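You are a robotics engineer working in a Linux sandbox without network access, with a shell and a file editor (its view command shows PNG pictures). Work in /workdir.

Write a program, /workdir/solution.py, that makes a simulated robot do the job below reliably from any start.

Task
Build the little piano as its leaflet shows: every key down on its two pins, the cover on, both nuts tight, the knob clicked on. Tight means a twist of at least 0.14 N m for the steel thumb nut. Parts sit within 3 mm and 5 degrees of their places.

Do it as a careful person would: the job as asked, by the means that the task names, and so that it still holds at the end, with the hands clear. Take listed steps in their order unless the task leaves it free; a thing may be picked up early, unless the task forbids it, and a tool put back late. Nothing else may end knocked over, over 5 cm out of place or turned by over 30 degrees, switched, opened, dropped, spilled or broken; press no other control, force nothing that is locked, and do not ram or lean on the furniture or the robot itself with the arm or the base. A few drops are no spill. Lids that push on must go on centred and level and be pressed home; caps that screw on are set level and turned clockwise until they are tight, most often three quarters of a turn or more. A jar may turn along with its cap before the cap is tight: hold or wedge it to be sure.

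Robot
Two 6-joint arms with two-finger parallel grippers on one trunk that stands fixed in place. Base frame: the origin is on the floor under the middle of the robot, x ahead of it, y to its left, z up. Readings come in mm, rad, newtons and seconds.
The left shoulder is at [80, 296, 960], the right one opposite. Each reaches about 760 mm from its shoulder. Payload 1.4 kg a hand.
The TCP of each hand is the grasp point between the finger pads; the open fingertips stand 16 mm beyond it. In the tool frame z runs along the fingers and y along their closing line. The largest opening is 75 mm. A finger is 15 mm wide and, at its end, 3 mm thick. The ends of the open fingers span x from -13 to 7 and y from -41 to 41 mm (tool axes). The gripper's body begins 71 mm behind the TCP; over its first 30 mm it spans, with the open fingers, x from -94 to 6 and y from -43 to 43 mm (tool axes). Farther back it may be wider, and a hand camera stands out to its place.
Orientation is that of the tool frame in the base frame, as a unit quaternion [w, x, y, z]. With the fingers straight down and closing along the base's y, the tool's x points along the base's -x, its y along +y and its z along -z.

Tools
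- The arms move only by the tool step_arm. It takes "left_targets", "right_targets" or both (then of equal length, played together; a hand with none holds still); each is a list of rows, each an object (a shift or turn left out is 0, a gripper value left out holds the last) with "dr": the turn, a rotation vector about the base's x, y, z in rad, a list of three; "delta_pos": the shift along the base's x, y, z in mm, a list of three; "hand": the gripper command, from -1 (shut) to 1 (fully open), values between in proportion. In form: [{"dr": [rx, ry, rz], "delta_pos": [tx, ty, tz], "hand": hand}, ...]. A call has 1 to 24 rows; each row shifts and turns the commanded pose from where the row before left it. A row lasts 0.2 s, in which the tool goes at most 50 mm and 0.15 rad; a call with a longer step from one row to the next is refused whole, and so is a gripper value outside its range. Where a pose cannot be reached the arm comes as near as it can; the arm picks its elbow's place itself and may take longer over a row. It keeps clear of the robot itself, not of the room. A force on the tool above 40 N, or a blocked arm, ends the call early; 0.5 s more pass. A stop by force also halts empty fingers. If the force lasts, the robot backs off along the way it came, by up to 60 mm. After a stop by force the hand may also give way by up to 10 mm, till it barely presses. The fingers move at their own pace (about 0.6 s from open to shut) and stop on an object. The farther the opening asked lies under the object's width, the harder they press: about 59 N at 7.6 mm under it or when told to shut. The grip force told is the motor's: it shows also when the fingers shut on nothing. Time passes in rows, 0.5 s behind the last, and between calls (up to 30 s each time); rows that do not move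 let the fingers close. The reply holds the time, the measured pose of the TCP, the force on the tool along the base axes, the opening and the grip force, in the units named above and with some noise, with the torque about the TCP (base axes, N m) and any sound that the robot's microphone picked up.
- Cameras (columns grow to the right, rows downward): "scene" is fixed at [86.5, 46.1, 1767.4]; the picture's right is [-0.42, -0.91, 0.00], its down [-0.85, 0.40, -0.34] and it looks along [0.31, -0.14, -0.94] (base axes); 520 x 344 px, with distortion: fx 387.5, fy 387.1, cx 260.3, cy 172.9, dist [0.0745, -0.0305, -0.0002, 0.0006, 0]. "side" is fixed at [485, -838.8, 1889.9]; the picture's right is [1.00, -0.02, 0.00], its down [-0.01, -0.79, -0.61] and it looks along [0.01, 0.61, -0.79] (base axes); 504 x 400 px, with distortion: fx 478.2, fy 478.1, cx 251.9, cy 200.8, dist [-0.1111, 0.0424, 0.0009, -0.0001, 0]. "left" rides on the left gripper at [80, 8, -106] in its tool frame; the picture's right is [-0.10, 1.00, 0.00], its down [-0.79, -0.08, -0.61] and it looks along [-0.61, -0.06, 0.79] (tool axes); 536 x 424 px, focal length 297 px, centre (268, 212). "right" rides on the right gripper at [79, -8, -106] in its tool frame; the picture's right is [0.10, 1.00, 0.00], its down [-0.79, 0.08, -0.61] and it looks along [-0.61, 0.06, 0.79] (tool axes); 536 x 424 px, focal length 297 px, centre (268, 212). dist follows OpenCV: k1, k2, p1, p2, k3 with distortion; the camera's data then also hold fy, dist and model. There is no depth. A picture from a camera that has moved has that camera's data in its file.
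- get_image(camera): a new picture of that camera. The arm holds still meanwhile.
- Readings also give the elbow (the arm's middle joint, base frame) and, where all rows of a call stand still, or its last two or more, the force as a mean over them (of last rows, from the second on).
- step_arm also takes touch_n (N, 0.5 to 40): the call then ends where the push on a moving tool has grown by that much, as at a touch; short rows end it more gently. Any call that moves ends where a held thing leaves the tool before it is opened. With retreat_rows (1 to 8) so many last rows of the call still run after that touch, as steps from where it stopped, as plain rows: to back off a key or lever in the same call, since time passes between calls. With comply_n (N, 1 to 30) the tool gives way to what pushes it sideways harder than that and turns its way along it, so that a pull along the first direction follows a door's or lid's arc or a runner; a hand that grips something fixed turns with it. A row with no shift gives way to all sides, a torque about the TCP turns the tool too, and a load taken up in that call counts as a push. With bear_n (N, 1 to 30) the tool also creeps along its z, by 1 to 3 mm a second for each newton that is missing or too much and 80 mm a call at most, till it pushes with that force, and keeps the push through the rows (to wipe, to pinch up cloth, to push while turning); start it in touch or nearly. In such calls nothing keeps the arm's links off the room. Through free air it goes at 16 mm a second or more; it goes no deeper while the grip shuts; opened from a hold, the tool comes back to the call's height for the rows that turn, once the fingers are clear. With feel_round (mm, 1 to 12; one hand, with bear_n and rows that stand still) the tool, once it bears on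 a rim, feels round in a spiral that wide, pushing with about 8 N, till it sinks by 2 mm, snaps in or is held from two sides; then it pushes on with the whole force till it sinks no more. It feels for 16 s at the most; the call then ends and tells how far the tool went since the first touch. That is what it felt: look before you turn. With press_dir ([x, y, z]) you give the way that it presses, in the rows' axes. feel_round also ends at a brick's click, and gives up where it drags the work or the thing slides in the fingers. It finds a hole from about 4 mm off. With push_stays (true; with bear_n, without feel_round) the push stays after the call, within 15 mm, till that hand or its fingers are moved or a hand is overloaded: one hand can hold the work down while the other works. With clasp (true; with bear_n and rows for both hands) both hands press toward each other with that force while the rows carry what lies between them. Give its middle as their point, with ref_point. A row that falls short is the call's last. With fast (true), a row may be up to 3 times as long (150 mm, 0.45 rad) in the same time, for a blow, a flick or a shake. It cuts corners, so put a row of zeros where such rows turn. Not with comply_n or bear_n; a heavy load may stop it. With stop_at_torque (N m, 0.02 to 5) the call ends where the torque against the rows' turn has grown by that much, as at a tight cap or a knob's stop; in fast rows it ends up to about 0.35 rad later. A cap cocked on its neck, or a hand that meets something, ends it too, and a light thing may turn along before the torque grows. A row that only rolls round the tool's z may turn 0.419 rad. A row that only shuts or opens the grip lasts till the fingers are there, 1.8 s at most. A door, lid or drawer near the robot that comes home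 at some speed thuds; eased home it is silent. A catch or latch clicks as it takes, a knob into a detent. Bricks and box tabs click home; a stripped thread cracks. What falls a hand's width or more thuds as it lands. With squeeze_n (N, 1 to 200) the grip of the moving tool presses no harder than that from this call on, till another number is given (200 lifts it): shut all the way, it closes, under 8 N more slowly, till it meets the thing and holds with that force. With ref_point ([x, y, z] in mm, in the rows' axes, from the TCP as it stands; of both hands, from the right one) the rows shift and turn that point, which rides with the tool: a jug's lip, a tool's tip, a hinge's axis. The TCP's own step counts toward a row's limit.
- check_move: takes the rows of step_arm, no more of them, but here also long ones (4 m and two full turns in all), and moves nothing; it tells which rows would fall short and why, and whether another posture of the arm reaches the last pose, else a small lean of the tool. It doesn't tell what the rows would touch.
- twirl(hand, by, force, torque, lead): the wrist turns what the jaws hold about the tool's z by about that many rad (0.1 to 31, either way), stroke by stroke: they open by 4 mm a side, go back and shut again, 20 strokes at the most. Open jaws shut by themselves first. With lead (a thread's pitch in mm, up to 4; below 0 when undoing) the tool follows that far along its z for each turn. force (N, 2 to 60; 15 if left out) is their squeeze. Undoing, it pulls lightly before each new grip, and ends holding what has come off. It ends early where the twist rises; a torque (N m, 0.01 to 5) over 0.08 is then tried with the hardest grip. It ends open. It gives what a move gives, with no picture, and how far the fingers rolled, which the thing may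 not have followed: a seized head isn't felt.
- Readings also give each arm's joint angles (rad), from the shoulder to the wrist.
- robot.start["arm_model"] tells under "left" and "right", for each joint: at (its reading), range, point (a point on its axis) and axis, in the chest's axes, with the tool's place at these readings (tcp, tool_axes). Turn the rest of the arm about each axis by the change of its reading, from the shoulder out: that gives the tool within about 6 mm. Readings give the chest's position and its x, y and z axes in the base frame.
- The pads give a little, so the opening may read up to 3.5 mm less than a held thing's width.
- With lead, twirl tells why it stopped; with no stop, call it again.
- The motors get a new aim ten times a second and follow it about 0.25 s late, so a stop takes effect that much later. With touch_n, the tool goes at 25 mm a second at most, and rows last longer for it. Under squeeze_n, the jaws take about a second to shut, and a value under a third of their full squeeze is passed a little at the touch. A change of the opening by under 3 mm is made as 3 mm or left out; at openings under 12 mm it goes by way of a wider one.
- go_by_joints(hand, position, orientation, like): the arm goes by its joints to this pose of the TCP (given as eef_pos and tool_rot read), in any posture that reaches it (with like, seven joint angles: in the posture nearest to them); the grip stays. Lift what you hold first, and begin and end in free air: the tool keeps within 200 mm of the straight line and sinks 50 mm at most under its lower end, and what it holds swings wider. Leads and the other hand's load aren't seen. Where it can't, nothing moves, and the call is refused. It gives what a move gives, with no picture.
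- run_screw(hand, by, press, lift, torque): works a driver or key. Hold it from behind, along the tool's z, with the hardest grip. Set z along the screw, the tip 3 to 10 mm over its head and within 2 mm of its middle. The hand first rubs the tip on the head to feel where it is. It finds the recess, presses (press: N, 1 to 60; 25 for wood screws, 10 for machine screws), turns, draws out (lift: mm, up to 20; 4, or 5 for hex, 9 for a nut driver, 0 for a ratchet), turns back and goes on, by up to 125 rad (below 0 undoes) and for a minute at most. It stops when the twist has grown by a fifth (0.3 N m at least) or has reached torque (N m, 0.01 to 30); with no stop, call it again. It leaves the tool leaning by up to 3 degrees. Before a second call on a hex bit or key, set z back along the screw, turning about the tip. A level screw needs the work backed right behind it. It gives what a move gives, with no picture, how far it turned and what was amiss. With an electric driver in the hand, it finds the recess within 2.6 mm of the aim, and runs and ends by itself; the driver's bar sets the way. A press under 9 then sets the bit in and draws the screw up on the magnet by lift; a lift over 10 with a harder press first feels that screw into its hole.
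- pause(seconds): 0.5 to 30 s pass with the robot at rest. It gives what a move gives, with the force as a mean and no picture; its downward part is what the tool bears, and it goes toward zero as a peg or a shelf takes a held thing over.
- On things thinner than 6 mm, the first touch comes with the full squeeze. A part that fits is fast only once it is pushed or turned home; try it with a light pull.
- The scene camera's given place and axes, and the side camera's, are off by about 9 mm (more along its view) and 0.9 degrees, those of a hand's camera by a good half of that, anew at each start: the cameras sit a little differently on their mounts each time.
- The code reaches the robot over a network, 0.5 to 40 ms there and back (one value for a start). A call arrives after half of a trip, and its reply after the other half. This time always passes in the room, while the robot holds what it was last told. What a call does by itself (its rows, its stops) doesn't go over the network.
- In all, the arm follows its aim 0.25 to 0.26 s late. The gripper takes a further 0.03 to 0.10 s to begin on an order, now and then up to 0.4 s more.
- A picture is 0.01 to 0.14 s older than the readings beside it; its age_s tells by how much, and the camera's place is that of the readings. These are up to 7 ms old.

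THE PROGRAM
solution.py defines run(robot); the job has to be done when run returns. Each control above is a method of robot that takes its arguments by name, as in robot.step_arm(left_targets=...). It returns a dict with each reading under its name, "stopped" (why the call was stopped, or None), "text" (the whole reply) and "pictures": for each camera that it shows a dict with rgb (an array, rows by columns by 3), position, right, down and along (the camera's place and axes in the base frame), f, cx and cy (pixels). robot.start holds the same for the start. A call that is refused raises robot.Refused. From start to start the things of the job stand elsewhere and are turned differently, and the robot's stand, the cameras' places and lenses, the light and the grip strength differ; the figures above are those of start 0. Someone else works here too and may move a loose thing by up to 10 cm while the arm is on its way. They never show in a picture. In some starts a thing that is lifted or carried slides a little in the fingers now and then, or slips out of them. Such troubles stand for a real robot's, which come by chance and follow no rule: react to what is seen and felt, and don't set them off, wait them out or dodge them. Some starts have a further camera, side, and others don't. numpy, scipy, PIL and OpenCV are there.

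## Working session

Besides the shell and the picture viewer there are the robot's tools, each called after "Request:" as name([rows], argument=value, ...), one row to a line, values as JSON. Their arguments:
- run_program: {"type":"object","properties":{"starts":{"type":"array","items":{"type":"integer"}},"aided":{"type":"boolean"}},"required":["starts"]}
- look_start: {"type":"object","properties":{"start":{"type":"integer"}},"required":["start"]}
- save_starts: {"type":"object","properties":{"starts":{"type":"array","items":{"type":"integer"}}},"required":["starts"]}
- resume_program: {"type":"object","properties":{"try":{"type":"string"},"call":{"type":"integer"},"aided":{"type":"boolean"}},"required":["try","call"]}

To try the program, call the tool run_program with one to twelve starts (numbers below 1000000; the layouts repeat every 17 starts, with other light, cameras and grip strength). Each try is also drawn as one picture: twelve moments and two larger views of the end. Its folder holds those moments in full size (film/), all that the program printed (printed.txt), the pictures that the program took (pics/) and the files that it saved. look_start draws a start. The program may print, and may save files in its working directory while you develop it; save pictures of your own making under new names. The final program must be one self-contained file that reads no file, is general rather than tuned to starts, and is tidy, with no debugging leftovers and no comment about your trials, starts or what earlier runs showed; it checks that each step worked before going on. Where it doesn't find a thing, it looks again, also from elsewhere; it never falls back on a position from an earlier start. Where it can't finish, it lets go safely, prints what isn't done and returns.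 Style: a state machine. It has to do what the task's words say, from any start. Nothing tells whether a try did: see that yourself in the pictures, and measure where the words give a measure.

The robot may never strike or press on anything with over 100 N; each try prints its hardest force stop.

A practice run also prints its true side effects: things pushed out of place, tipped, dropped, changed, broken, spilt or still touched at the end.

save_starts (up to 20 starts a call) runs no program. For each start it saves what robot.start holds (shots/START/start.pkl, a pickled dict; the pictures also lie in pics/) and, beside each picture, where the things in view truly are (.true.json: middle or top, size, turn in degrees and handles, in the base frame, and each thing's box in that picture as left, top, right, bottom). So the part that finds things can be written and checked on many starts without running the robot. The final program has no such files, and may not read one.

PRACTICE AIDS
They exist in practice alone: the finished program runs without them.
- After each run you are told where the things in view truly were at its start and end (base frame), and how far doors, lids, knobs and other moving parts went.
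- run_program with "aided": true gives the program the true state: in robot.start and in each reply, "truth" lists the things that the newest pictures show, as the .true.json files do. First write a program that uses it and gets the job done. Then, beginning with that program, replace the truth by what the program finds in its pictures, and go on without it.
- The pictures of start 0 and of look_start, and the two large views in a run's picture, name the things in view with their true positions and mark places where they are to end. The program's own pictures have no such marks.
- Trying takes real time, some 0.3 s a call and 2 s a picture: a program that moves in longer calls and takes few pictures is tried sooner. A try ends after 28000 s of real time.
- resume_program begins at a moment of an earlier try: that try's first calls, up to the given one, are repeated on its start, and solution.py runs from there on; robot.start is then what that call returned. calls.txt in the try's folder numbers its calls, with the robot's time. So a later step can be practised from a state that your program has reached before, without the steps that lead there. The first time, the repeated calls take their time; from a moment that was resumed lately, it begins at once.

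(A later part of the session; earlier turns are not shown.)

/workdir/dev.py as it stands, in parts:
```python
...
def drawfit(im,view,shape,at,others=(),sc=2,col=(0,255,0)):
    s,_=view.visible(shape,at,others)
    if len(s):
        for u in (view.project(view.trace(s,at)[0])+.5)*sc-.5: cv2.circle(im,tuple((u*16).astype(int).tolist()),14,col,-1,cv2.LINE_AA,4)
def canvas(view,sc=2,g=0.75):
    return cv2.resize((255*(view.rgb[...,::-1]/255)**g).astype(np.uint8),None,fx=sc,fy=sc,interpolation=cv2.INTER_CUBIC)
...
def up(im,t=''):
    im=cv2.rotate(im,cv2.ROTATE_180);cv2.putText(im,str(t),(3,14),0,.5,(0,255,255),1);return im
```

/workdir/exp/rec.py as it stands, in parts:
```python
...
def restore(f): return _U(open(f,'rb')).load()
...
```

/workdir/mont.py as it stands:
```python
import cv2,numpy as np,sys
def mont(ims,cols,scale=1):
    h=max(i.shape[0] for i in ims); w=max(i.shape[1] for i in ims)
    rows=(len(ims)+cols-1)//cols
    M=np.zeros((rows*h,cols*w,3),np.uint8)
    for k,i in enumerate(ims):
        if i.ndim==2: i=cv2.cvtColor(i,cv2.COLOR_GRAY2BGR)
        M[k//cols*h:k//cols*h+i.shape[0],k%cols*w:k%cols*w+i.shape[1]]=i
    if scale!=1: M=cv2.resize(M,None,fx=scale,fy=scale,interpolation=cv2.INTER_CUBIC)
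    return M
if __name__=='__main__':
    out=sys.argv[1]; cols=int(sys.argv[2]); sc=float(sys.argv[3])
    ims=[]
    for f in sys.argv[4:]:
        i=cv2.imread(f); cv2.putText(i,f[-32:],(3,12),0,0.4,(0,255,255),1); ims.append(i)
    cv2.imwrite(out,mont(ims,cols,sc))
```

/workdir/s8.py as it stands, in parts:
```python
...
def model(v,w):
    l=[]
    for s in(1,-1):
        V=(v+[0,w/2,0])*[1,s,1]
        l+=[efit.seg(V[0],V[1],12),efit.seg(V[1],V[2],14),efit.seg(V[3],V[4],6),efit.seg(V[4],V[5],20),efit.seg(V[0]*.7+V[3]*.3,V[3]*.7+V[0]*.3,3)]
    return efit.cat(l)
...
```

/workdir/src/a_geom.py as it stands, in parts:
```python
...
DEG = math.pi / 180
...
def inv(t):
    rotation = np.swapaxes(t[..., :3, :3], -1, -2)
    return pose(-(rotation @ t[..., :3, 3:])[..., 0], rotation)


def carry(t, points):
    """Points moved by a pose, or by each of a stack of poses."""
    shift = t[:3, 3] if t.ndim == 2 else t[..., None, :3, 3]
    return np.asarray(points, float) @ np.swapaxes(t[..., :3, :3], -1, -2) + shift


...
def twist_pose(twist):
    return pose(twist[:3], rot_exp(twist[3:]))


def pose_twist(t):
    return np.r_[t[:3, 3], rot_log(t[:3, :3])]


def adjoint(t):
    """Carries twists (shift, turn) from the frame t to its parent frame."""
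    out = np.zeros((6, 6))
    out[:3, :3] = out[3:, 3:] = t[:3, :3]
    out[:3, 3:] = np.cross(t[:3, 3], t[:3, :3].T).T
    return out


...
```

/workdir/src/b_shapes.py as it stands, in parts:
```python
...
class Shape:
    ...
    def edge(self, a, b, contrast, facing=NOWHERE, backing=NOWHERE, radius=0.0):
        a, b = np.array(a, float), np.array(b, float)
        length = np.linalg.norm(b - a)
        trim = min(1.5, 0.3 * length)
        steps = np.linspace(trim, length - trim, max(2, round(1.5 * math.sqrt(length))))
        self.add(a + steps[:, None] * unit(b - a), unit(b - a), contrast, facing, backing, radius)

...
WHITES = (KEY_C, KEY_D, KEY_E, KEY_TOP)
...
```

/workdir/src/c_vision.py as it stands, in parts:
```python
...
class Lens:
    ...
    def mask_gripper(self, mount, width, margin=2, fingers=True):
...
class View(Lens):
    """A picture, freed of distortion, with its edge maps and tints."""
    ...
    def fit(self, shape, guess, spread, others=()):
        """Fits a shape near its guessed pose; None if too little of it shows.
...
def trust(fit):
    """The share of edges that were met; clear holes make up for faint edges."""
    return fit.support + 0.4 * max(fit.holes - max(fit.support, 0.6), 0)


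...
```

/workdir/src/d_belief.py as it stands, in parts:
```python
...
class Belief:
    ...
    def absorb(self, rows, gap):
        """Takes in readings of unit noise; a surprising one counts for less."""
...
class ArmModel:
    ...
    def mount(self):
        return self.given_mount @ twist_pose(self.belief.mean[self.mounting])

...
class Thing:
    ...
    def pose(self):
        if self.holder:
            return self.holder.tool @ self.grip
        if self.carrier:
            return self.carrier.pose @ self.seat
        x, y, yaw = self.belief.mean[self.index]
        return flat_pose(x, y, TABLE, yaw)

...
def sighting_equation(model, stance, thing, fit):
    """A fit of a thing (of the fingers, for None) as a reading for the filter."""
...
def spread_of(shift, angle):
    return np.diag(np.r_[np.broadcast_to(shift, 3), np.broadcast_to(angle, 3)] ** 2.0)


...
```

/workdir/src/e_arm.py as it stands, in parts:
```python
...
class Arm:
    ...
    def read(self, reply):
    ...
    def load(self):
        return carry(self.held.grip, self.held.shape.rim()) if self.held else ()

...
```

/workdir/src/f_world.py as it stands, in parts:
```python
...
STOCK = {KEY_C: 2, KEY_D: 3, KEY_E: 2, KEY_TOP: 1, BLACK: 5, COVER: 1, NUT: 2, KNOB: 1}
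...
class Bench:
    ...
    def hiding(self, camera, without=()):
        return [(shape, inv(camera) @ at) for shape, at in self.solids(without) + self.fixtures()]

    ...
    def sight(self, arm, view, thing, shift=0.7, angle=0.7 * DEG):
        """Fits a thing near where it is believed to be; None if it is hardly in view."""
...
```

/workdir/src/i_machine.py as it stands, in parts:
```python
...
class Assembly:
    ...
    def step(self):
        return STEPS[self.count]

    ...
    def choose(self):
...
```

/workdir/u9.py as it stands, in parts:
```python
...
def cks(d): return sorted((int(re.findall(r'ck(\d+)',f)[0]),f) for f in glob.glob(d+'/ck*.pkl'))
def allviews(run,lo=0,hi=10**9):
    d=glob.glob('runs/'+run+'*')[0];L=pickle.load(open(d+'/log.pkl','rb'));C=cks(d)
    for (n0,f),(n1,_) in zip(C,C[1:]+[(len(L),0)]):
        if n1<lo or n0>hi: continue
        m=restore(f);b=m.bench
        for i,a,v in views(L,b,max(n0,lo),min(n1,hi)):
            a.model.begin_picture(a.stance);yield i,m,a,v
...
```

```bash
cd /workdir
cat > w2.py <<'E'
# gather held-part looks of MOUNT sequences
from u9 import *
out=[]
for d in sorted(glob.glob('runs/020*')):
    N=open(d+'/notes.txt').read().split('\n');L=pickle.load(open(d+'/log.pkl','rb'));C=dict(cks(d));seqs=[]
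    for l in N:
        i=int(re.findall(r'\[(\d+)',l)[0])
        if '] MOUNT' in l: seqs.append((i,[]))
        elif '] FERRY' in l: seqs.append((None,[]))
        elif 'held [' in l and seqs: seqs[-1][1].append(i)
    n=0
    for ck,looks in seqs:
        if ck is None or len(looks)<3: continue
        m=restore(C[ck])
        if m.troubles>1: continue
        m.choose();t,h=m.plan;a=h.arm;P=[]
        for i in looks[:7]: P.append((i,L[i][2]['pictures'][a.side],L[i-1][2][a.side+'_width']))
        out.append((d[-2:],t.shape.name,inv(h.pose),a.model.mount(),P))
pickle.dump(out,open('held.pkl','wb'));print(len(out))
E
time python w2.py
```

```text
86
real	0m7.116s
user	0m5.056s
sys	0m1.939s
```

```bash
cd /workdir && cat > w3.py <<'E'
from dev import *
H=pickle.load(open('held.pkl','rb'));S={s.name:s for s in STOCK};R={}
for run,name,grip,mount,P in H:
    sh=S[name];to=adjoint(inv(grip)@pose((0,0,9)));ref=None
    for i,p,w in P:
        v=View(p);v.mask_gripper(mount,w)
        if ref is None:
            sp=spread_of((1.5,.5,1.2),(.01,.02,.01) if sh.turns else .003);f=v.fit(sh,inv(mount)@grip,to@sp@to.T);ref=f.pose;t0=trust(f);continue
        sp=spread_of(.1,.001);still=v.fit(sh,ref,to@sp@to.T)
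        sp=spread_of((5,.6,5),(.015,.2,.015)) if sh.turns else spread_of((2,.6,4),.003);wide=v.fit(sh,ref,to@sp@to.T)
        d=np.abs(carry(wide.pose,sh.bores)-carry(ref,sh.bores)).max()
        # simulated slide: the reference is wrong
        r2=ref@twist_pose(to@(np.array([2.,0,1,0,.03*sh.turns,0])*np.random.choice([-1,1],6)))
        sp1=spread_of(.1,.001);s2=v.fit(sh,r2,to@sp1@to.T);w2=v.fit(sh,r2,to@sp@to.T);d2=np.abs(carry(w2.pose,sh.bores)-carry(ref,sh.bores)).max()
        R.setdefault(name[:3],[]).append((t0,trust(still),trust(wide)-trust(still),d,trust(w2)-trust(s2),d2,trust(s2),still.holes,wide.holes,s2.holes))
pickle.dump(R,open('v/R.pkl','wb'))
for k,a in R.items():
    a=np.array(a);print(k,len(a));print(' cols t0 still gain d | simgain simerr simstill | holes still,wide,sim');print(np.percentile(a,[2,10,50,90,98],axis=0).round(2));b=a[a[:,3]>1.2];print(' false',len(b),'gain max',np.sort(b[:,2])[-6:].round(2))
E
time python w3.py
```

```text
whi 134
 cols t0 still gain d | simgain simerr simstill | holes still,wide,sim
[[ 0.79  0.81 -0.02  0.08  0.12  0.08  0.26  0.79  0.73  0.01]
 [ 0.88  0.86 -0.01  0.18  0.22  0.18  0.35  0.89  0.89  0.03]
 [ 0.94  0.91  0.    0.63  0.44  0.6   0.46  0.97  0.97  0.25]
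 [ 0.96  0.95  0.02  1.64  0.58  1.6   0.67  0.99  0.99  0.81]
 [ 0.98  0.97  0.04  3.47  0.66  3.65  0.74  0.99  0.99  0.88]]
 false 24 gain max [0.02 0.02 0.03 0.05 0.05 0.5 ]
top 20
 cols t0 still gain d | simgain simerr simstill | holes still,wide,sim
[[ 0.85  0.82 -0.02  0.08  0.26  0.05  0.26  0.86  0.84  0.04]
 [ 0.85  0.83 -0.01  0.13  0.33  0.13  0.28  0.88  0.87  0.1 ]
 [ 0.97  0.89  0.    0.65  0.5   0.73  0.38  0.94  0.94  0.22]
 [ 0.98  0.94  0.01  1.63  0.6   1.69  0.64  0.98  0.98  0.8 ]
 [ 0.98  0.96  0.02  2.16  0.63  2.88  0.69  0.99  0.98  0.85]]
 false 5 gain max [-0.03 -0.01  0.01  0.01  0.02]
bla 116
 cols t0 still gain d | simgain simerr simstill | holes still,wide,sim
[[ 0.78  0.35 -0.22  0.12 -0.1   0.13  0.19  0.08  0.08  0.02]
 [ 0.84  0.44 -0.03  0.27  0.07  0.23  0.25  0.13  0.28  0.04]
 [ 0.87  0.81  0.02  1.79  0.38  2.09  0.4   0.88  0.88  0.26]
 [ 0.93  0.9   0.11  7.74  0.58  9.02  0.65  0.96  0.95  0.73]
 [ 0.95  0.92  0.27 16.67  0.69 16.3   0.7   0.97  0.97  0.84]]
 false 67 gain max [0.16 0.18 0.26 0.27 0.27 0.33]
cov 20
 cols t0 still gain d | simgain simerr simstill | holes still,wide,sim
[[ 0.82  0.65 -0.    0.1   0.19  0.09  0.28  0.2   0.21  0.01]
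 [ 0.82  0.71  0.    0.12  0.24  0.12  0.36  0.3   0.3   0.04]
 [ 0.83  0.86  0.    0.3   0.37  0.3   0.43  0.87  0.9   0.21]
 [ 0.88  0.93  0.06  0.82  0.52  0.84  0.62  0.97  0.97  0.51]
 [ 0.88  0.96  0.16  1.02  0.62  1.11  0.76  0.97  0.97  0.85]]
 false 0 gain max []
nut 10
 cols t0 still gain d | simgain simerr simstill | holes still,wide,sim
[[0.77 0.74 0.   0.87 0.24 1.13 0.1  0.54 0.57 0.05]
 [0.77 0.75 0.   1.25 0.46 1.16 0.1  0.55 0.62 0.06]
 [0.82 0.9  0.01 1.7  0.65 1.66 0.24 0.87 0.88 0.28]
 [0.92 0.98 0.02 1.94 0.8  2.48 0.44 0.99 0.99 0.53]
 [0.92 0.98 0.04 1.98 0.86 2.68 0.72 0.99 0.99 0.76]]
 false 9 gain max [0.01 0.01 0.01 0.01 0.02 0.04]
real	0m33.235s
user	0m59.170s
sys	0m2.435s
```

```bash
cd /workdir && cat > w4.py <<'E'
from u9 import *
def lean(b,a,v,key):
    guess=inv(a.camera)@key.pose
    f=v.fit(key.shape,guess,spread_of(.3,(.002,.002,1.5*DEG)),b.hiding(a.camera,[key]))
    return f,(pose_twist(inv(guess)@f.pose) if f else None)
ims=[]
for run,idx in(('020_start43',(1063,1065,1067,1083)),('020_start42',(637,639,657)),('020_start37',(678,680,544,546,548)),('020_start34',(983,985)),('020_start38',(626,628,630))):
    for i,m,a,v in allviews(run,min(idx)-1,max(idx)):
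        if i not in idx: continue
        b=m.bench;f=b.sight(a,v,b.case)
        if f: b.belief.absorb(*sighting_equation(a.model,a.stance,b.case,f))
        m.choose();t,h=m.plan;t.holder=a;t.grip=inv(h.pose)
        K=sorted([k for k in b.parts if k.carrier and k.shape in WHITES and abs(k.seat[0,3]-m.step.seat[0,3])<33],key=lambda k:k.seat[0,3]);o=[];im=canvas(v,2)
        for k in K:
            f,d=lean(b,a,v,k)
            if f: o.append(f'{k.seat[0,3]-m.step.seat[0,3]:.0f}: {d[5]/DEG:.1f} (s{f.support:.2f} v{f.seen:.2f})');drawfit(im,v,k.shape,f.pose,b.hiding(a.camera,[k]),2)
        t.holder=None;print(run[-2:],i,m.count,'  '.join(o));ims.append(up(im,i)[250:750,300:780])
cv2.imwrite('v/a.png',cv2.resize(mont(ims[1::2][:6],3),None,fx=1,fy=1))
E
python w4.py
```

```text
43 1083 11 -32: -1.6 (s0.90 v0.41)  -10: 2.2 (s0.95 v0.37)  10: 2.0 (s0.84 v0.32)  32: 1.2 (s0.85 v0.48)
42 637 6 -21: 2.0 (s0.88 v0.44)
42 639 6 -21: 2.0 (s0.88 v0.45)
42 657 6 -21: 2.0 (s0.85 v0.40)
37 678 11 -32: 2.3 (s0.89 v0.58)  -10: 2.3 (s0.93 v0.49)  10: 1.8 (s0.97 v0.44)  32: 1.5 (s0.86 v0.59)
37 680 11 -32: 2.4 (s0.93 v0.61)  -10: 2.1 (s0.96 v0.38)  10: 1.9 (s0.90 v0.36)  32: 1.4 (s0.85 v0.55)
34 983 11 -32: -0.1 (s0.83 v0.40)  -10: 0.7 (s0.88 v0.55)  10: 0.4 (s0.94 v0.53)  32: 1.3 (s0.86 v0.51)
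34 985 11 -32: -0.1 (s0.88 v0.45)  -10: 0.7 (s0.90 v0.55)  10: 0.4 (s0.92 v0.55)  32: 1.3 (s0.84 v0.58)
38 626 8 -10: -1.1 (s0.94 v0.53)  10: -1.4 (s0.98 v0.43)  32: -0.6 (s0.82 v0.61)
```

View /workdir/v/a.png

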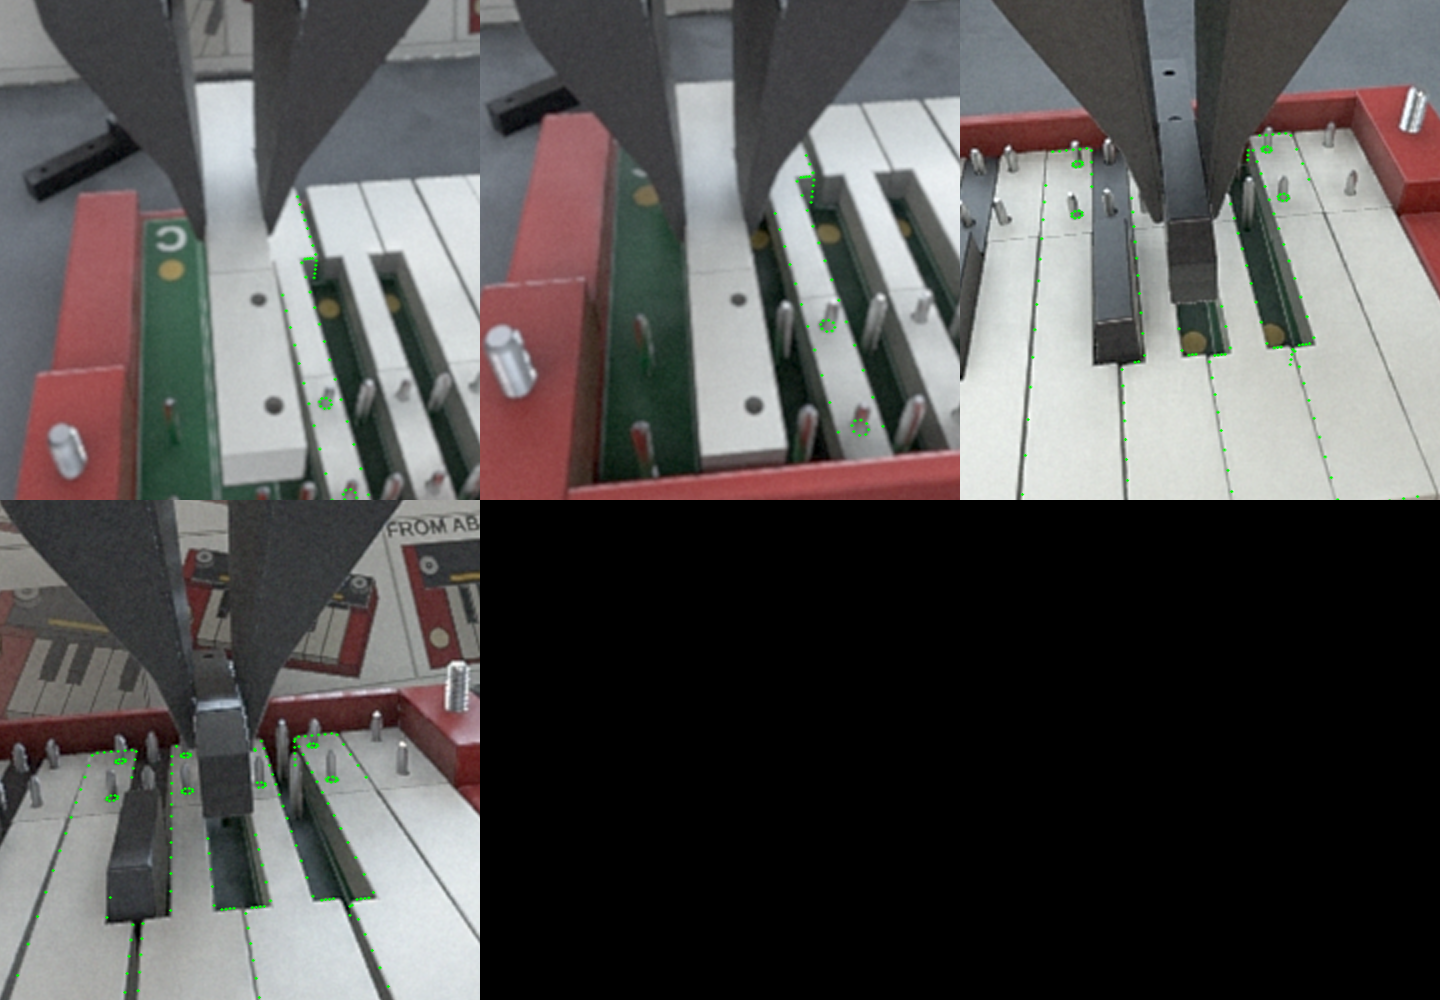

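```bash
cd /workdir; ls; wc -l src/*; cat build.sh; cat exp/go.py
```

```text
P16.pkl
V16.pkl
a_geom.py
bed.py
build.sh
c1.py
c2.py
c3.py
c4.py
cal.pkl
casepar.pkl
det4.pkl
dev.py
efit.py
exp
fing.pkl
g1.py
g2.py
g3.py
g4.py
geo.py
held.pkl
kin.py
lay.py
lay2.py
mont.py
nt.sh
nutviews.pkl
obs14.pkl
off.py
pics
plot.py
pm.py
pm2.py
rot.py
runs
s1.py
s2.py
s3.py
s4.py
s5.py
s6.py
s7.py
s8.py
s9.py
shots
solution.py
src
start0
sub.py
t1.py
t2.py
t3.py
t4.py
t5.py
t6.py
t7.py
t8.py
t9.py
tr.py
u1.py
u2.py
u3.py
u4.py
u5.py
u6.py
u7.py
u8.py
u9.py
v
views4.pkl
w1.py
w2.py
w3.py
w4.py
xlib.py
   174 src/a_geom.py
   235 src/b_shapes.py
   319 src/c_vision.py
   199 src/d_belief.py
   191 src/e_arm.py
   320 src/f_world.py
   301 src/g_plan.py
   266 src/h_skills.py
   216 src/i_machine.py
  2221 total
#!/bin/bash
# build.sh [exp/main.py]: dev build with recorder; no argument: the final program
cd /workdir
if [ -z "$1" ]; then cat src/*.py > solution.py; else cat src/*.py exp/rec.py "$@" > solution.py; fi
python -m pyflakes solution.py 2>/dev/null | grep -v redefinition; python -c "import ast;ast.parse(open('/workdir/solution.py').read())"
import glob as _glob,re as _re
def _wrap(cls,name,after=None,before=None):
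    f=getattr(cls,name)
    def g(self,*a,**k):
        if before: before(self,*a,**k)
        r=f(self,*a,**k)
        if after: after(self,r,*a,**k)
        return r
    g.__name__=name;setattr(cls,name,g)
def tw(d): return np.r_[d[:3],d[3:]/DEG].round(1)
def rel(b,t,seat): return tw(pose_twist(inv(b.case.pose@seat)@t.pose))
def desc(h): return f'{h.arm.side[0].upper()} at {h.pose[:3,3].round()} yaw {yaw_of(h.pose@pose((0,0,0),FINGERS_DOWN))/DEG:.0f} tilt {180-tilt_of(h.pose)/DEG:.0f}'
def keep(m,state):
    if REC.off: return
    t=REC.pause(seconds=.5)['time_s'];n=REC.base+len(REC.log)-1;m.state=state
    _P(open(f'ck{n}_{t:.2f}.pkl','wb')).dump(m);say(f'== ck {n}',state.name,m.count)
    open('notes.txt','w').write('\n'.join(REC.notes))
def planned(m,r):
    p=m.plan
    if r in(State.MOUNT,State.FERRY,State.FETCH): say(r.name,p[0].shape.name,p[0].middle[:2].round(),round(yaw_of(p[0].pose)/DEG),desc(p[1]),p[2].round() if r is State.FETCH else carry(p[2],p[0].shape.middle)[:2].round() if r is State.FERRY else '')
    elif r is State.MOVE_CASE: say(r.name,m.bench.case.middle[:2].round(),round(yaw_of(m.bench.case.pose)/DEG),'to',carry(p[1],CASE.middle)[:2].round(),round(yaw_of(p[1])/DEG),desc(p[0]))
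_wrap(Assembly,'choose',planned,lambda m:keep(m,State.CHOOSE))
_wrap(Assembly,'tighten',None,lambda m:keep(m,State.TIGHTEN))
_wrap(Assembly,'press',None,lambda m:keep(m,State.PRESS))
_wrap(Assembly,'recover',None,lambda m,s,t:say('TROUBLE',s.name,m.count,t))
_wrap(Bench,'survey',lambda b,r,*a,**k:say('survey',r,[s.name for s in b.missing()],len(b.parts)))
_wrap(Bench,'calibrate',lambda b,r,a:say('calibrated',r,a.side,(b.belief.mean[a.model.offset]/DEG).round(1)))
_wrap(Hands,'grasp',lambda h,r,t,hold:say('  grasp w',hold.arm.width,'off',(inv(t.pose)@hold.arm.tool-hold.pose)[:3,3].round(1)))
_wrap(Hands,'look',lambda h,r,a:say('   held',tw(pose_twist(inv(a.first_grip)@a.held.grip)),a.width,len(r)))
_wrap(Hands,'off_seat',lambda h,r,t,s:say('  height',rel(h.bench,t,s.seat),np.round(r,1),t.holder.lead.round(1)))
_wrap(Hands,'measure',lambda h,r,*a:say('  measure',r))
_wrap(Hands,'slide_case',lambda h,r,*a:say('  case',h.bench.case.middle[:2].round(),round(yaw_of(h.bench.case.pose)/DEG)))
_wrap(Hands,'pull',lambda h,r,t,*a:say('  pulled',t.middle[:2].round(),round(yaw_of(t.pose)/DEG)))
_wrap(Hands,'lay',lambda h,r,*a:say('  laid'))
_wrap(Hands,'press_down',lambda h,r,*a:say('  touch',r))
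_wrap(Arm,'orbit',lambda a,r,x:say('   orbit',x))
_wrap(Arm,'rock',lambda a,r,*x:say('   rock'))
_wrap(Hands,'snap_on',lambda h,r,a:say('  snap',r,a.sounds))
_wrap(Hands,'wrench',lambda h,r,a,n,x:say('  wrench',r,[o[a.side+'_wrist_torque'][2] for _,_,o in REC.log[-14:] if a.side+'_wrist_torque' in o],a.sounds))
_wrap(Hands,'screw',lambda h,r,a,n:say('  screw',r,a.sounds))
def resume(robot):
    REC.base=0
    if robot.start['time_s']<.01: return None
    f=max(_glob.glob(f"/workdir/runs/*/ck*_{robot.start['time_s']:.2f}.pkl"),key=os.path.getmtime);REC.base=int(_re.findall(r'ck(\d+)',f)[0]);say('resumed',f)
    return restore(f)
SKIP=(39,40,41,45,46,48)
def main(robot):
    m=resume(robot)
    if m is None: m=Assembly(robot);m.state=State.ORIENT;m.count=13*(int(_re.findall(r'start(\d+)',os.getcwd()+'start0')[0]) in SKIP)
    try: m.run(m.state)
    finally: say('END count',m.count,'troubles',m.troubles,loud=True)
```

```bash
cd /workdir; cat src/a_geom.py src/b_shapes.py
```

```text
import copy
import enum
import itertools
import math
from collections import namedtuple

import cv2
import numpy as np
from scipy.spatial import ConvexHull
from scipy.spatial.transform import Rotation

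# --------------------------------------------------------------------------
# Rigid motions (4 x 4 matrices, mm and rad)
# --------------------------------------------------------------------------
DEG = math.pi / 180
UP = np.array([0.0, 0.0, 1.0])
FINGERS_DOWN = np.diag([-1.0, 1.0, -1.0])


def turn(axis, angle):
    """Rotation matrices about axis 0, 1 or 2; angle may be an array."""
    c, s = np.cos(angle), np.sin(angle)
    i, j = (axis + 1) % 3, (axis + 2) % 3
    out = np.zeros(np.shape(c) + (3, 3))
    out[..., axis, axis] = 1
    out[..., i, i] = out[..., j, j] = c
    out[..., i, j], out[..., j, i] = -s, s
    return out


def rot_exp(vector):
    return cv2.Rodrigues(np.asarray(vector, float))[0]


def rot_log(matrix):
    return Rotation.from_matrix(matrix).as_rotvec()


def pose(position=(0, 0, 0), rotation=np.eye(3)):
    position, rotation = np.asarray(position, float), np.asarray(rotation)
    out = np.zeros(np.broadcast_shapes(position.shape[:-1], rotation.shape[:-2]) + (4, 4))
    out[..., :3, :3], out[..., :3, 3], out[..., 3, 3] = rotation, position, 1
    return out


def flat_pose(x, y, z, yaw):
    return pose((x, y, z), turn(2, yaw))


def inv(t):
    rotation = np.swapaxes(t[..., :3, :3], -1, -2)
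    return pose(-(rotation @ t[..., :3, 3:])[..., 0], rotation)


def carry(t, points):
    """Points moved by a pose, or by each of a stack of poses."""
    shift = t[:3, 3] if t.ndim == 2 else t[..., None, :3, 3]
    return np.asarray(points, float) @ np.swapaxes(t[..., :3, :3], -1, -2) + shift


def shifted(t, offset):
    out = t.copy()
    out[..., :3, 3] += offset
    return out


def twist_pose(twist):
    return pose(twist[:3], rot_exp(twist[3:]))


def pose_twist(t):
    return np.r_[t[:3, 3], rot_log(t[:3, :3])]


def adjoint(t):
    """Carries twists (shift, turn) from the frame t to its parent frame."""
    out = np.zeros((6, 6))
    out[:3, :3] = out[3:, 3:] = t[:3, :3]
    out[:3, 3:] = np.cross(t[:3, 3], t[:3, :3].T).T
    return out


def yaw_of(t):
    return math.atan2(t[1, 0] - t[0, 1], t[0, 0] + t[1, 1])


def tilt_of(t):
    return math.acos(np.clip(t[2, 2], -1, 1))


def wrap(angle):
    return (angle + math.pi) % (2 * math.pi) - math.pi


def unit(v):
    return v / np.maximum(np.linalg.norm(v, axis=-1, keepdims=True), 1e-9)


def tool_turn(yaw, pitch=0.0, roll=0.0):
    """Fingers down, closing across the heading yaw, their tips pitched ahead."""
    return turn(2, yaw) @ turn(0, roll) @ turn(1, -np.asarray(pitch)) @ FINGERS_DOWN


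# --------------------------------------------------------------------------
# Arm kinematics: base turn, three pitch joints, wrist swing, tool roll
# --------------------------------------------------------------------------
class Kinematics:
    JOINTS = [0, 1, 3, 4, 5, 6]
    ZERO = np.array([0, 0, 1, 1, 1, 0]) * math.pi / 2
    AXES = (2, 1, 1, 1, 0, 2)

    def __init__(self, model, chest):
        """Derives the link lengths from the model by turning it to ZERO."""
        at, limits, points, axes = (np.array(model[key], float)[self.JOINTS]
                                    for key in ("at", "range", "point", "axis"))
        t, places, self.sign = pose(chest), [], np.ones(6)
        for i, axis in enumerate(unit(axes)):
            places.append(carry(t, points[i]))
            self.sign[i] = np.sign((t[:3, :3] @ axis)[self.AXES[i]])
            rotation = rot_exp(axis * (self.ZERO[i] - at[i]))
            t = t @ pose(points[i] - rotation @ points[i], rotation)
        tcp = carry(t, model["tcp"])
        self.base = np.r_[places[0][:2], places[1][2]]
        wrist = np.r_[places[5][:2], places[4][2]]
        chain = [self.base, places[1], places[2], places[3], wrist, wrist, tcp]
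        self.links = np.diff(chain, axis=0) * [1, 0, 1]
        self.limits = np.sort((limits - self.ZERO[:, None]) * self.sign[:, None], axis=1)
        self.straight = -math.atan2(self.links[2, 0], self.links[2, 2])
        self.limits[2, 0] = max(self.limits[2, 0], self.straight + 0.25)

    def from_reading(self, angles):
        return (np.array(angles)[self.JOINTS] - self.ZERO) * self.sign

    def frames(self, q):
        """The six joints' frames and the tool's pose; q may be a stack."""
        q = np.asarray(q, float)
        place, rotation, out = self.base, np.eye(3), []
        for i in range(6):
            rotation = rotation @ turn(self.AXES[i], q[..., i])
            out.append(pose(place, rotation))
            place = place + rotation @ self.links[i]
        return out + [pose(place, rotation @ FINGERS_DOWN)]

    def forward(self, q):
        return self.frames(q)[-1]

    def jacobian(self, q):
        frames = self.frames(q)
        axes = np.array([f[:3, k] for f, k in zip(frames, self.AXES)])
        arms = frames[6][:3, 3] - np.array([f[:3, 3] for f in frames[:6]])
        return np.vstack([np.cross(axes, arms).T, axes.T])

    def inverse(self, t):
        """Joint angles for tool poses; the elbow is straight for those out of reach."""
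        rotation = t[..., :3, :3] @ FINGERS_DOWN
        wrist = t[..., :3, 3] - rotation @ self.links[5] - self.base
        heading = np.arctan2(wrist[..., 1], wrist[..., 0])
        local = turn(2, -heading) @ rotation
        pitch = np.arctan2(local[..., 0, 2], local[..., 2, 2])
        swing = -np.arcsin(np.clip(local[..., 1, 2], -1, 1))
        roll = np.arctan2(local[..., 1, 0], local[..., 1, 1])
        drop = -self.links[3, 2]
        x = np.hypot(wrist[..., 0], wrist[..., 1]) - self.links[0, 0] + drop * np.sin(pitch)
        z = wrist[..., 2] + drop * np.cos(pitch)
        upper, fore = np.linalg.norm(self.links[1:3], axis=1)
        cosine = (x * x + z * z - upper ** 2 - fore ** 2) / (2 * upper * fore)
        bend = np.arccos(np.clip(cosine, -1, 1))
        shoulder = np.arctan2(x, z) - np.arctan2(fore * np.sin(bend), upper + fore * np.cos(bend))
        elbow = bend + self.straight
        return np.stack([heading, shoulder, elbow, pitch - shoulder - elbow, swing, roll], -1)

    def room(self, q):
        """How far (rad) the joints stay from their limits and from a straight elbow."""
        return np.minimum(q - self.limits[:, 0], self.limits[:, 1] - q).min(-1)


# --------------------------------------------------------------------------
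# The kit. Every frame has its origin on the thing's underside; x runs from
# the low to the high notes, y from the keys' fronts to their tails.
# --------------------------------------------------------------------------
TABLE = 740.0
BOARD = 13.8
CHEEK = 25.4
PITCH = 21.0
PIN_ROW = 100.0
PIN_TOP = 31.8
TOWER = 37.9
STUD_TOP = 53.0
STUDS = ((-96.0, 103.0), (96.0, 103.0))
SHAFT = (-104.0, 25.0)
SHAFT_TOP = 34.5
WHITE_X = [(i - 3.5) * PITCH for i in range(8)]
BLACK_X = [(i - 3) * PITCH for i in (0, 1, 3, 4, 5)]
NOWHERE = np.zeros(3)

# How a face stands out from what lies beyond its edge.
BRIGHT, DARK, ANY, RED = range(4)


class Shape:
    """A rigid thing as the boxes that it fills and as samples of its edges.

    An edge runs with its face on the left. It shows while that face is turned to
    the eye and the face behind it, if one is given, is turned away.
    """

    def __init__(self, name, boxes, tints=(), turns=True):
        self.name, self.tints, self.turns = name, tints, turns
        self.boxes = np.array(boxes, float).reshape(-1, 2, 3)
        self.samples, self.holes, self.bores = np.zeros((0, 15)), [], []

    def add(self, points, tangents, contrast, facing, backing=NOWHERE, radius=0.0):
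        columns = [np.broadcast_to(c, (len(points), 3)) for c in (points, tangents, facing, backing)]
        group = self.samples[-1, 14] + 1 if len(self.samples) else 0
        extra = np.tile([radius, contrast, group], (len(points), 1))
        self.samples = np.vstack([self.samples, np.hstack(columns + [extra])])

    def edge(self, a, b, contrast, facing=NOWHERE, backing=NOWHERE, radius=0.0):
        a, b = np.array(a, float), np.array(b, float)
        length = np.linalg.norm(b - a)
        trim = min(1.5, 0.3 * length)
        steps = np.linspace(trim, length - trim, max(2, round(1.5 * math.sqrt(length))))
        self.add(a + steps[:, None] * unit(b - a), unit(b - a), contrast, facing, backing, radius)

    def face(self, outline, z, contrast):
        for a, b in zip(outline, np.roll(outline, -1, 0)):
            self.edge((*a, z), (*b, z), contrast, UP)

    def walls(self, outline, z0, z1, contrast, radius=0.0, rim=False):
        """The foot of each wall, its upright outlines and, with rim, its top outline."""
        corners = np.c_[outline, np.zeros(len(outline))]
        ends = np.roll(corners, -1, 0)
        normals = unit(np.cross(ends - corners, UP))
        for i, (a, b, normal) in enumerate(zip(corners, ends, normals)):
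            self.edge(a + z0 * UP, b + z0 * UP, contrast, normal, radius=radius)
            after = normals[(i + 1) % len(normals)]
            if np.cross(normal, after)[2] > 0:
                self.edge(b + z0 * UP, b + z1 * UP, contrast, normal, after, radius)
                self.edge(b + z1 * UP, b + z0 * UP, contrast, after, normal, radius)
            if rim:
                self.edge(a + z1 * UP, b + z1 * UP, contrast, UP, normal, radius)

    def ring(self, centre, radius, contrast, count=10, part="top"):
        """A circle: a whole top, only its far half, or the near half of a foot."""
        out = turn(2, (np.arange(count) + 0.5) * 2 * math.pi / count)[:, :, 0]
        self.add(centre + radius * out, np.cross(UP, out), contrast,
                 out if part == "foot" else UP, out if part == "far" else NOWHERE)

    def hole(self, centre, radius, count=8, contrast=DARK):
        self.ring(centre, radius, contrast, count)
        self.holes.append(self.samples[-1, 14])
        self.bores.append((*centre[:2], 0))

    def post(self, centre, radius, z0, z1, contrast):
        self.edge((*centre, z0), (*centre, z1), contrast, radius=radius)
        self.edge((*centre, z1), (*centre, z0), contrast, radius=radius)

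    def outline(self, margin=0.0):
        (x0, y0, _), (x1, y1, _) = self.boxes[:, 0].min(0), self.boxes[:, 1].max(0)
        return np.c_[rectangle(x0 - margin, x1 + margin, y0 - margin, y1 + margin), np.zeros(4)]

    def rim(self, step=8.0):
        """Points all round its outline, a little over its underside."""
        corners = self.outline() + 3 * UP
        return np.vstack([np.linspace(a, b, math.ceil(np.linalg.norm(b - a) / step), endpoint=False)
                          for a, b in zip(corners, np.roll(corners, -1, 0))])

    @property
    def height(self):
        return self.boxes[:, 1, 2].max()

    @property
    def middle(self):
        return self.outline().mean(0)


def rectangle(x0, x1, y0, y1):
    return np.array([(x0, y0), (x1, y0), (x1, y1), (x0, y1)], float)


def white_key(name, left, right):
    """A key whose tail spans left..right; the origin lies between its two holes."""
    outline = [(-10, -100), (10, -100)]
    outline += [(10, -63.5), (right, -63.5)] if right < 10 else []
    outline += [(right, 20), (left, 20)]
    outline += [(left, -63.5), (-10, -63.5)] if left > -10 else []
    shape = Shape(name, [(-10, -100, 0, 10, -63.5, 12), (left, -100, 0, right, 20, 12)],
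                  [("light", (0, y, 12)) for y in (-40, -90, -65, -22, 0)])
    shape.face(outline, 12, BRIGHT)
    shape.walls(outline, 0, 12, BRIGHT)
    for y in (-12, 12):
        shape.hole((0, y, 12), 1.6)
    return shape


def black_key():
    shape = Shape("black key", [(-5.1, -63, 0, 5.1, 20, 12), (-4.5, -59, 0, 4.5, -23.7, 20.6)],
                  [("shade", (0, y, 8)) for y in (-21.5, -55, -38, -4, 13)])
    shape.walls(rectangle(-5.1, 5.1, -62.8, 20), 0, 12, DARK)
    for a, b in itertools.pairwise([(5.3, -23), (5.3, 20.1), (-5.3, 20.1), (-5.3, -23)]):
        shape.edge((*a, 12), (*b, 12), ANY, UP)
    shape.face(rectangle(-4.3, 4.3, -58.4, -24.1), 20.6, ANY)
    for y in (-12, 12):
        shape.hole((0, y, 12.1), 1.55, 12)
    return shape


def key_cover():
    shape = Shape("cover", [(-107, -25, 11, 107, 25, 14), (-84, -20, 0, 84, 10, 11)],
                  [("yellow", (x, -16, 14)) for x in (0, -60, 60, -30, 30)])
    shape.face(rectangle(-75, 75, -18.7, -13.3), 14.2, BRIGHT)
    shape.face(rectangle(-107, 107, -25, 25), 13.85, ANY)
    for x, _ in STUDS:
        shape.hole((x, 0, 13.9), 3.3, 12)
    return shape


def thumb_nut():
    shape = Shape("nut", [(-10.5, -10.5, 0, 10.5, 10.5, 15)],
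                  [("spot", (0, 0, 15))] + [("steel", (x, y, 15)) for x, y in rectangle(-5, 5, -5, 5)], False)
    shape.hole((0, 0, 15), 2.95, 16)
    shape.ring((0, 0, 14.5), 10.25, ANY, 24, "far")
    shape.ring((0, 0, 14.2), 10.35, ANY, 24, "foot")
    shape.post((0, 0), 10.3, 4.5, 14, ANY)
    return shape


def volume_knob():
    shape = Shape("knob", [(-11, -11, 0, 11, 11, 17)], [("cream", (0, 0, 17))], False)
    shape.ring((0, 0, 17), 10.65, BRIGHT, 24)
    shape.ring((0, 0, 0), 11, BRIGHT, 20, "foot")
    shape.post((0, 0), 11, 0, 10, BRIGHT)
    shape.bores.append(NOWHERE)
    return shape


def piano_case():
    shape = Shape("case", [(-122, -6, 0, 108, 128, BOARD), (-122, 122.7, 0, 108, 128, TOWER),
                           (-122, -6, 0, -85.2, 128, CHEEK), (85.2, -6, 0, 108, 128, CHEEK),
                           (-122, 78, 0, -85.2, 128, TOWER), (85.2, 78, 0, 108, 128, TOWER)],
                  [("red", (-104, 50, CHEEK)), ("green", (-7, 61, BOARD)), ("red", (97, 40, CHEEK)),
                   ("red", (-104, 5, CHEEK)), ("red", (97, 5, CHEEK)), ("red", (0, 125, TOWER))])
    left, right, front, back, inner, low, high = -120.95, 106.95, -4.9, 126.8, 86.2, CHEEK - 1, TOWER - 1
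    shape.walls(rectangle(left, right, front, back), 4.2, low, RED, 1.0)
    for a, b, z in (((left, 77), (left, front), low), ((left, front), (-inner, front), low),
                    ((-inner, front), (-inner, 77), low), ((-inner, 79), (-inner, 122), high),
                    ((inner, 122), (inner, 79), high), ((inner, 77), (inner, front), low),
                    ((inner, front), (right, front), low), ((right, front), (right, 77), low),
                    ((right, 79), (right, back), high), ((right, back), (left, back), high),
                    ((left, back), (left, 79), high), ((-85, 123.7), (85, 123.7), high),
                    ((-85, front), (85, front), BOARD - 1)):
        a, b = np.array((*a, z), float), np.array((*b, z), float)
        shape.edge(a, b, RED, UP, unit(np.cross(b - a, UP)), 1.0)
    shape.face(rectangle(-84.1, 84.1, -1, 120.8)[::-1], BOARD, RED)
    for x in WHITE_X:
        shape.ring((x, 25.6, BOARD), 4.34, RED, 8)
    for x in BLACK_X:
        shape.ring((x, 47.9, BOARD), 3.6, RED, 8)
    return shape


def leaflet():
    """The sheet, with its drawings, leans back from its foot over a flight of boxes."""
    lean = pose((0, 0, 2), turn(0, 60 * DEG))
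    shape = Shape("leaflet", [(-212, 0.58 * z, z - 13, 212, 170, z) for z in range(13, 261, 13)],
                  [("pale", carry(lean, (x, y, 0))) for x, y in ((75, 150), (-60, 165), (-185, 40))])
    drawing = np.array([(-178.5, 206), (-105, 186.5), (-88.5, 226), (-163.5, 241.5)])
    outlines = [drawing + shift for shift in ((0, 0), (134, 0), (268, 0), (0, -87), (134, -87), (268, -87))]
    outlines += [[(-57, 38.5), (38, 12), (57.5, 64), (-36, 87.5)], rectangle(76, 193.5, 11, 79)]
    for outline, contrast in [(rectangle(-210, 210, 0, 297), BRIGHT)] + [(o, DARK) for o in outlines]:
        corners = carry(lean, np.c_[outline, np.zeros(4)])
        for a, b in zip(corners, np.roll(corners, -1, 0)):
            shape.edge(a, b, contrast, lean[:3, 2])
    return shape


LEAFLET = leaflet()
CASE, BLACK, COVER, NUT, KNOB = piano_case(), black_key(), key_cover(), thumb_nut(), volume_knob()
KEY_C = white_key("white key C/F", -10, 4.5)
KEY_D = white_key("white key D/G/A", -4.5, 4.5)
KEY_E = white_key("white key E/B", -4.5, 10)
KEY_TOP = white_key("top white key", -10, 10)
WHITES = (KEY_C, KEY_D, KEY_E, KEY_TOP)

# A finger's outline in the tool frame, y counted from its pad: the back edge from the
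# body to the tip, then the outer ridge back to the body.
FINGER = np.array([(-70, 3.2, -58), (-45, 1.8, -30.4), (-7.15, -0.37, 11.7), (5.8, 0, 13.35),
                   (5.8, 2.7, 13.35), (5.6, 7.58, -13.3), (5.9, 24.35, -54.5), (6, 25, -70)])


def finger_outlines(width):
    return [(FINGER + (0, width / 2, 0)) * (1, side, 1) for side in (1, -1)]


def fingertips_at(point, rotations):
    """Tool poses that set the lowest bit of the shut fingertips on a point."""
    tips = np.vstack([outline[2:5] for outline in finger_outlines(0)]) @ np.swapaxes(rotations, -1, -2)
    lowest = tips[..., 2:].min(-2)
    weights = np.exp(lowest[..., None] - tips[..., 2:])
    middle = (weights * tips).sum(-2) / weights.sum(-2)
    return pose(point - np.concatenate([middle[..., :2], lowest], -1), rotations)


def finger_shape(width):
    shape = Shape("fingers", [])
    for outline in finger_outlines(width):
        for a, b in zip(outline[1:6], outline[2:7]):
            shape.edge(a, b, ANY)
    return shape
```

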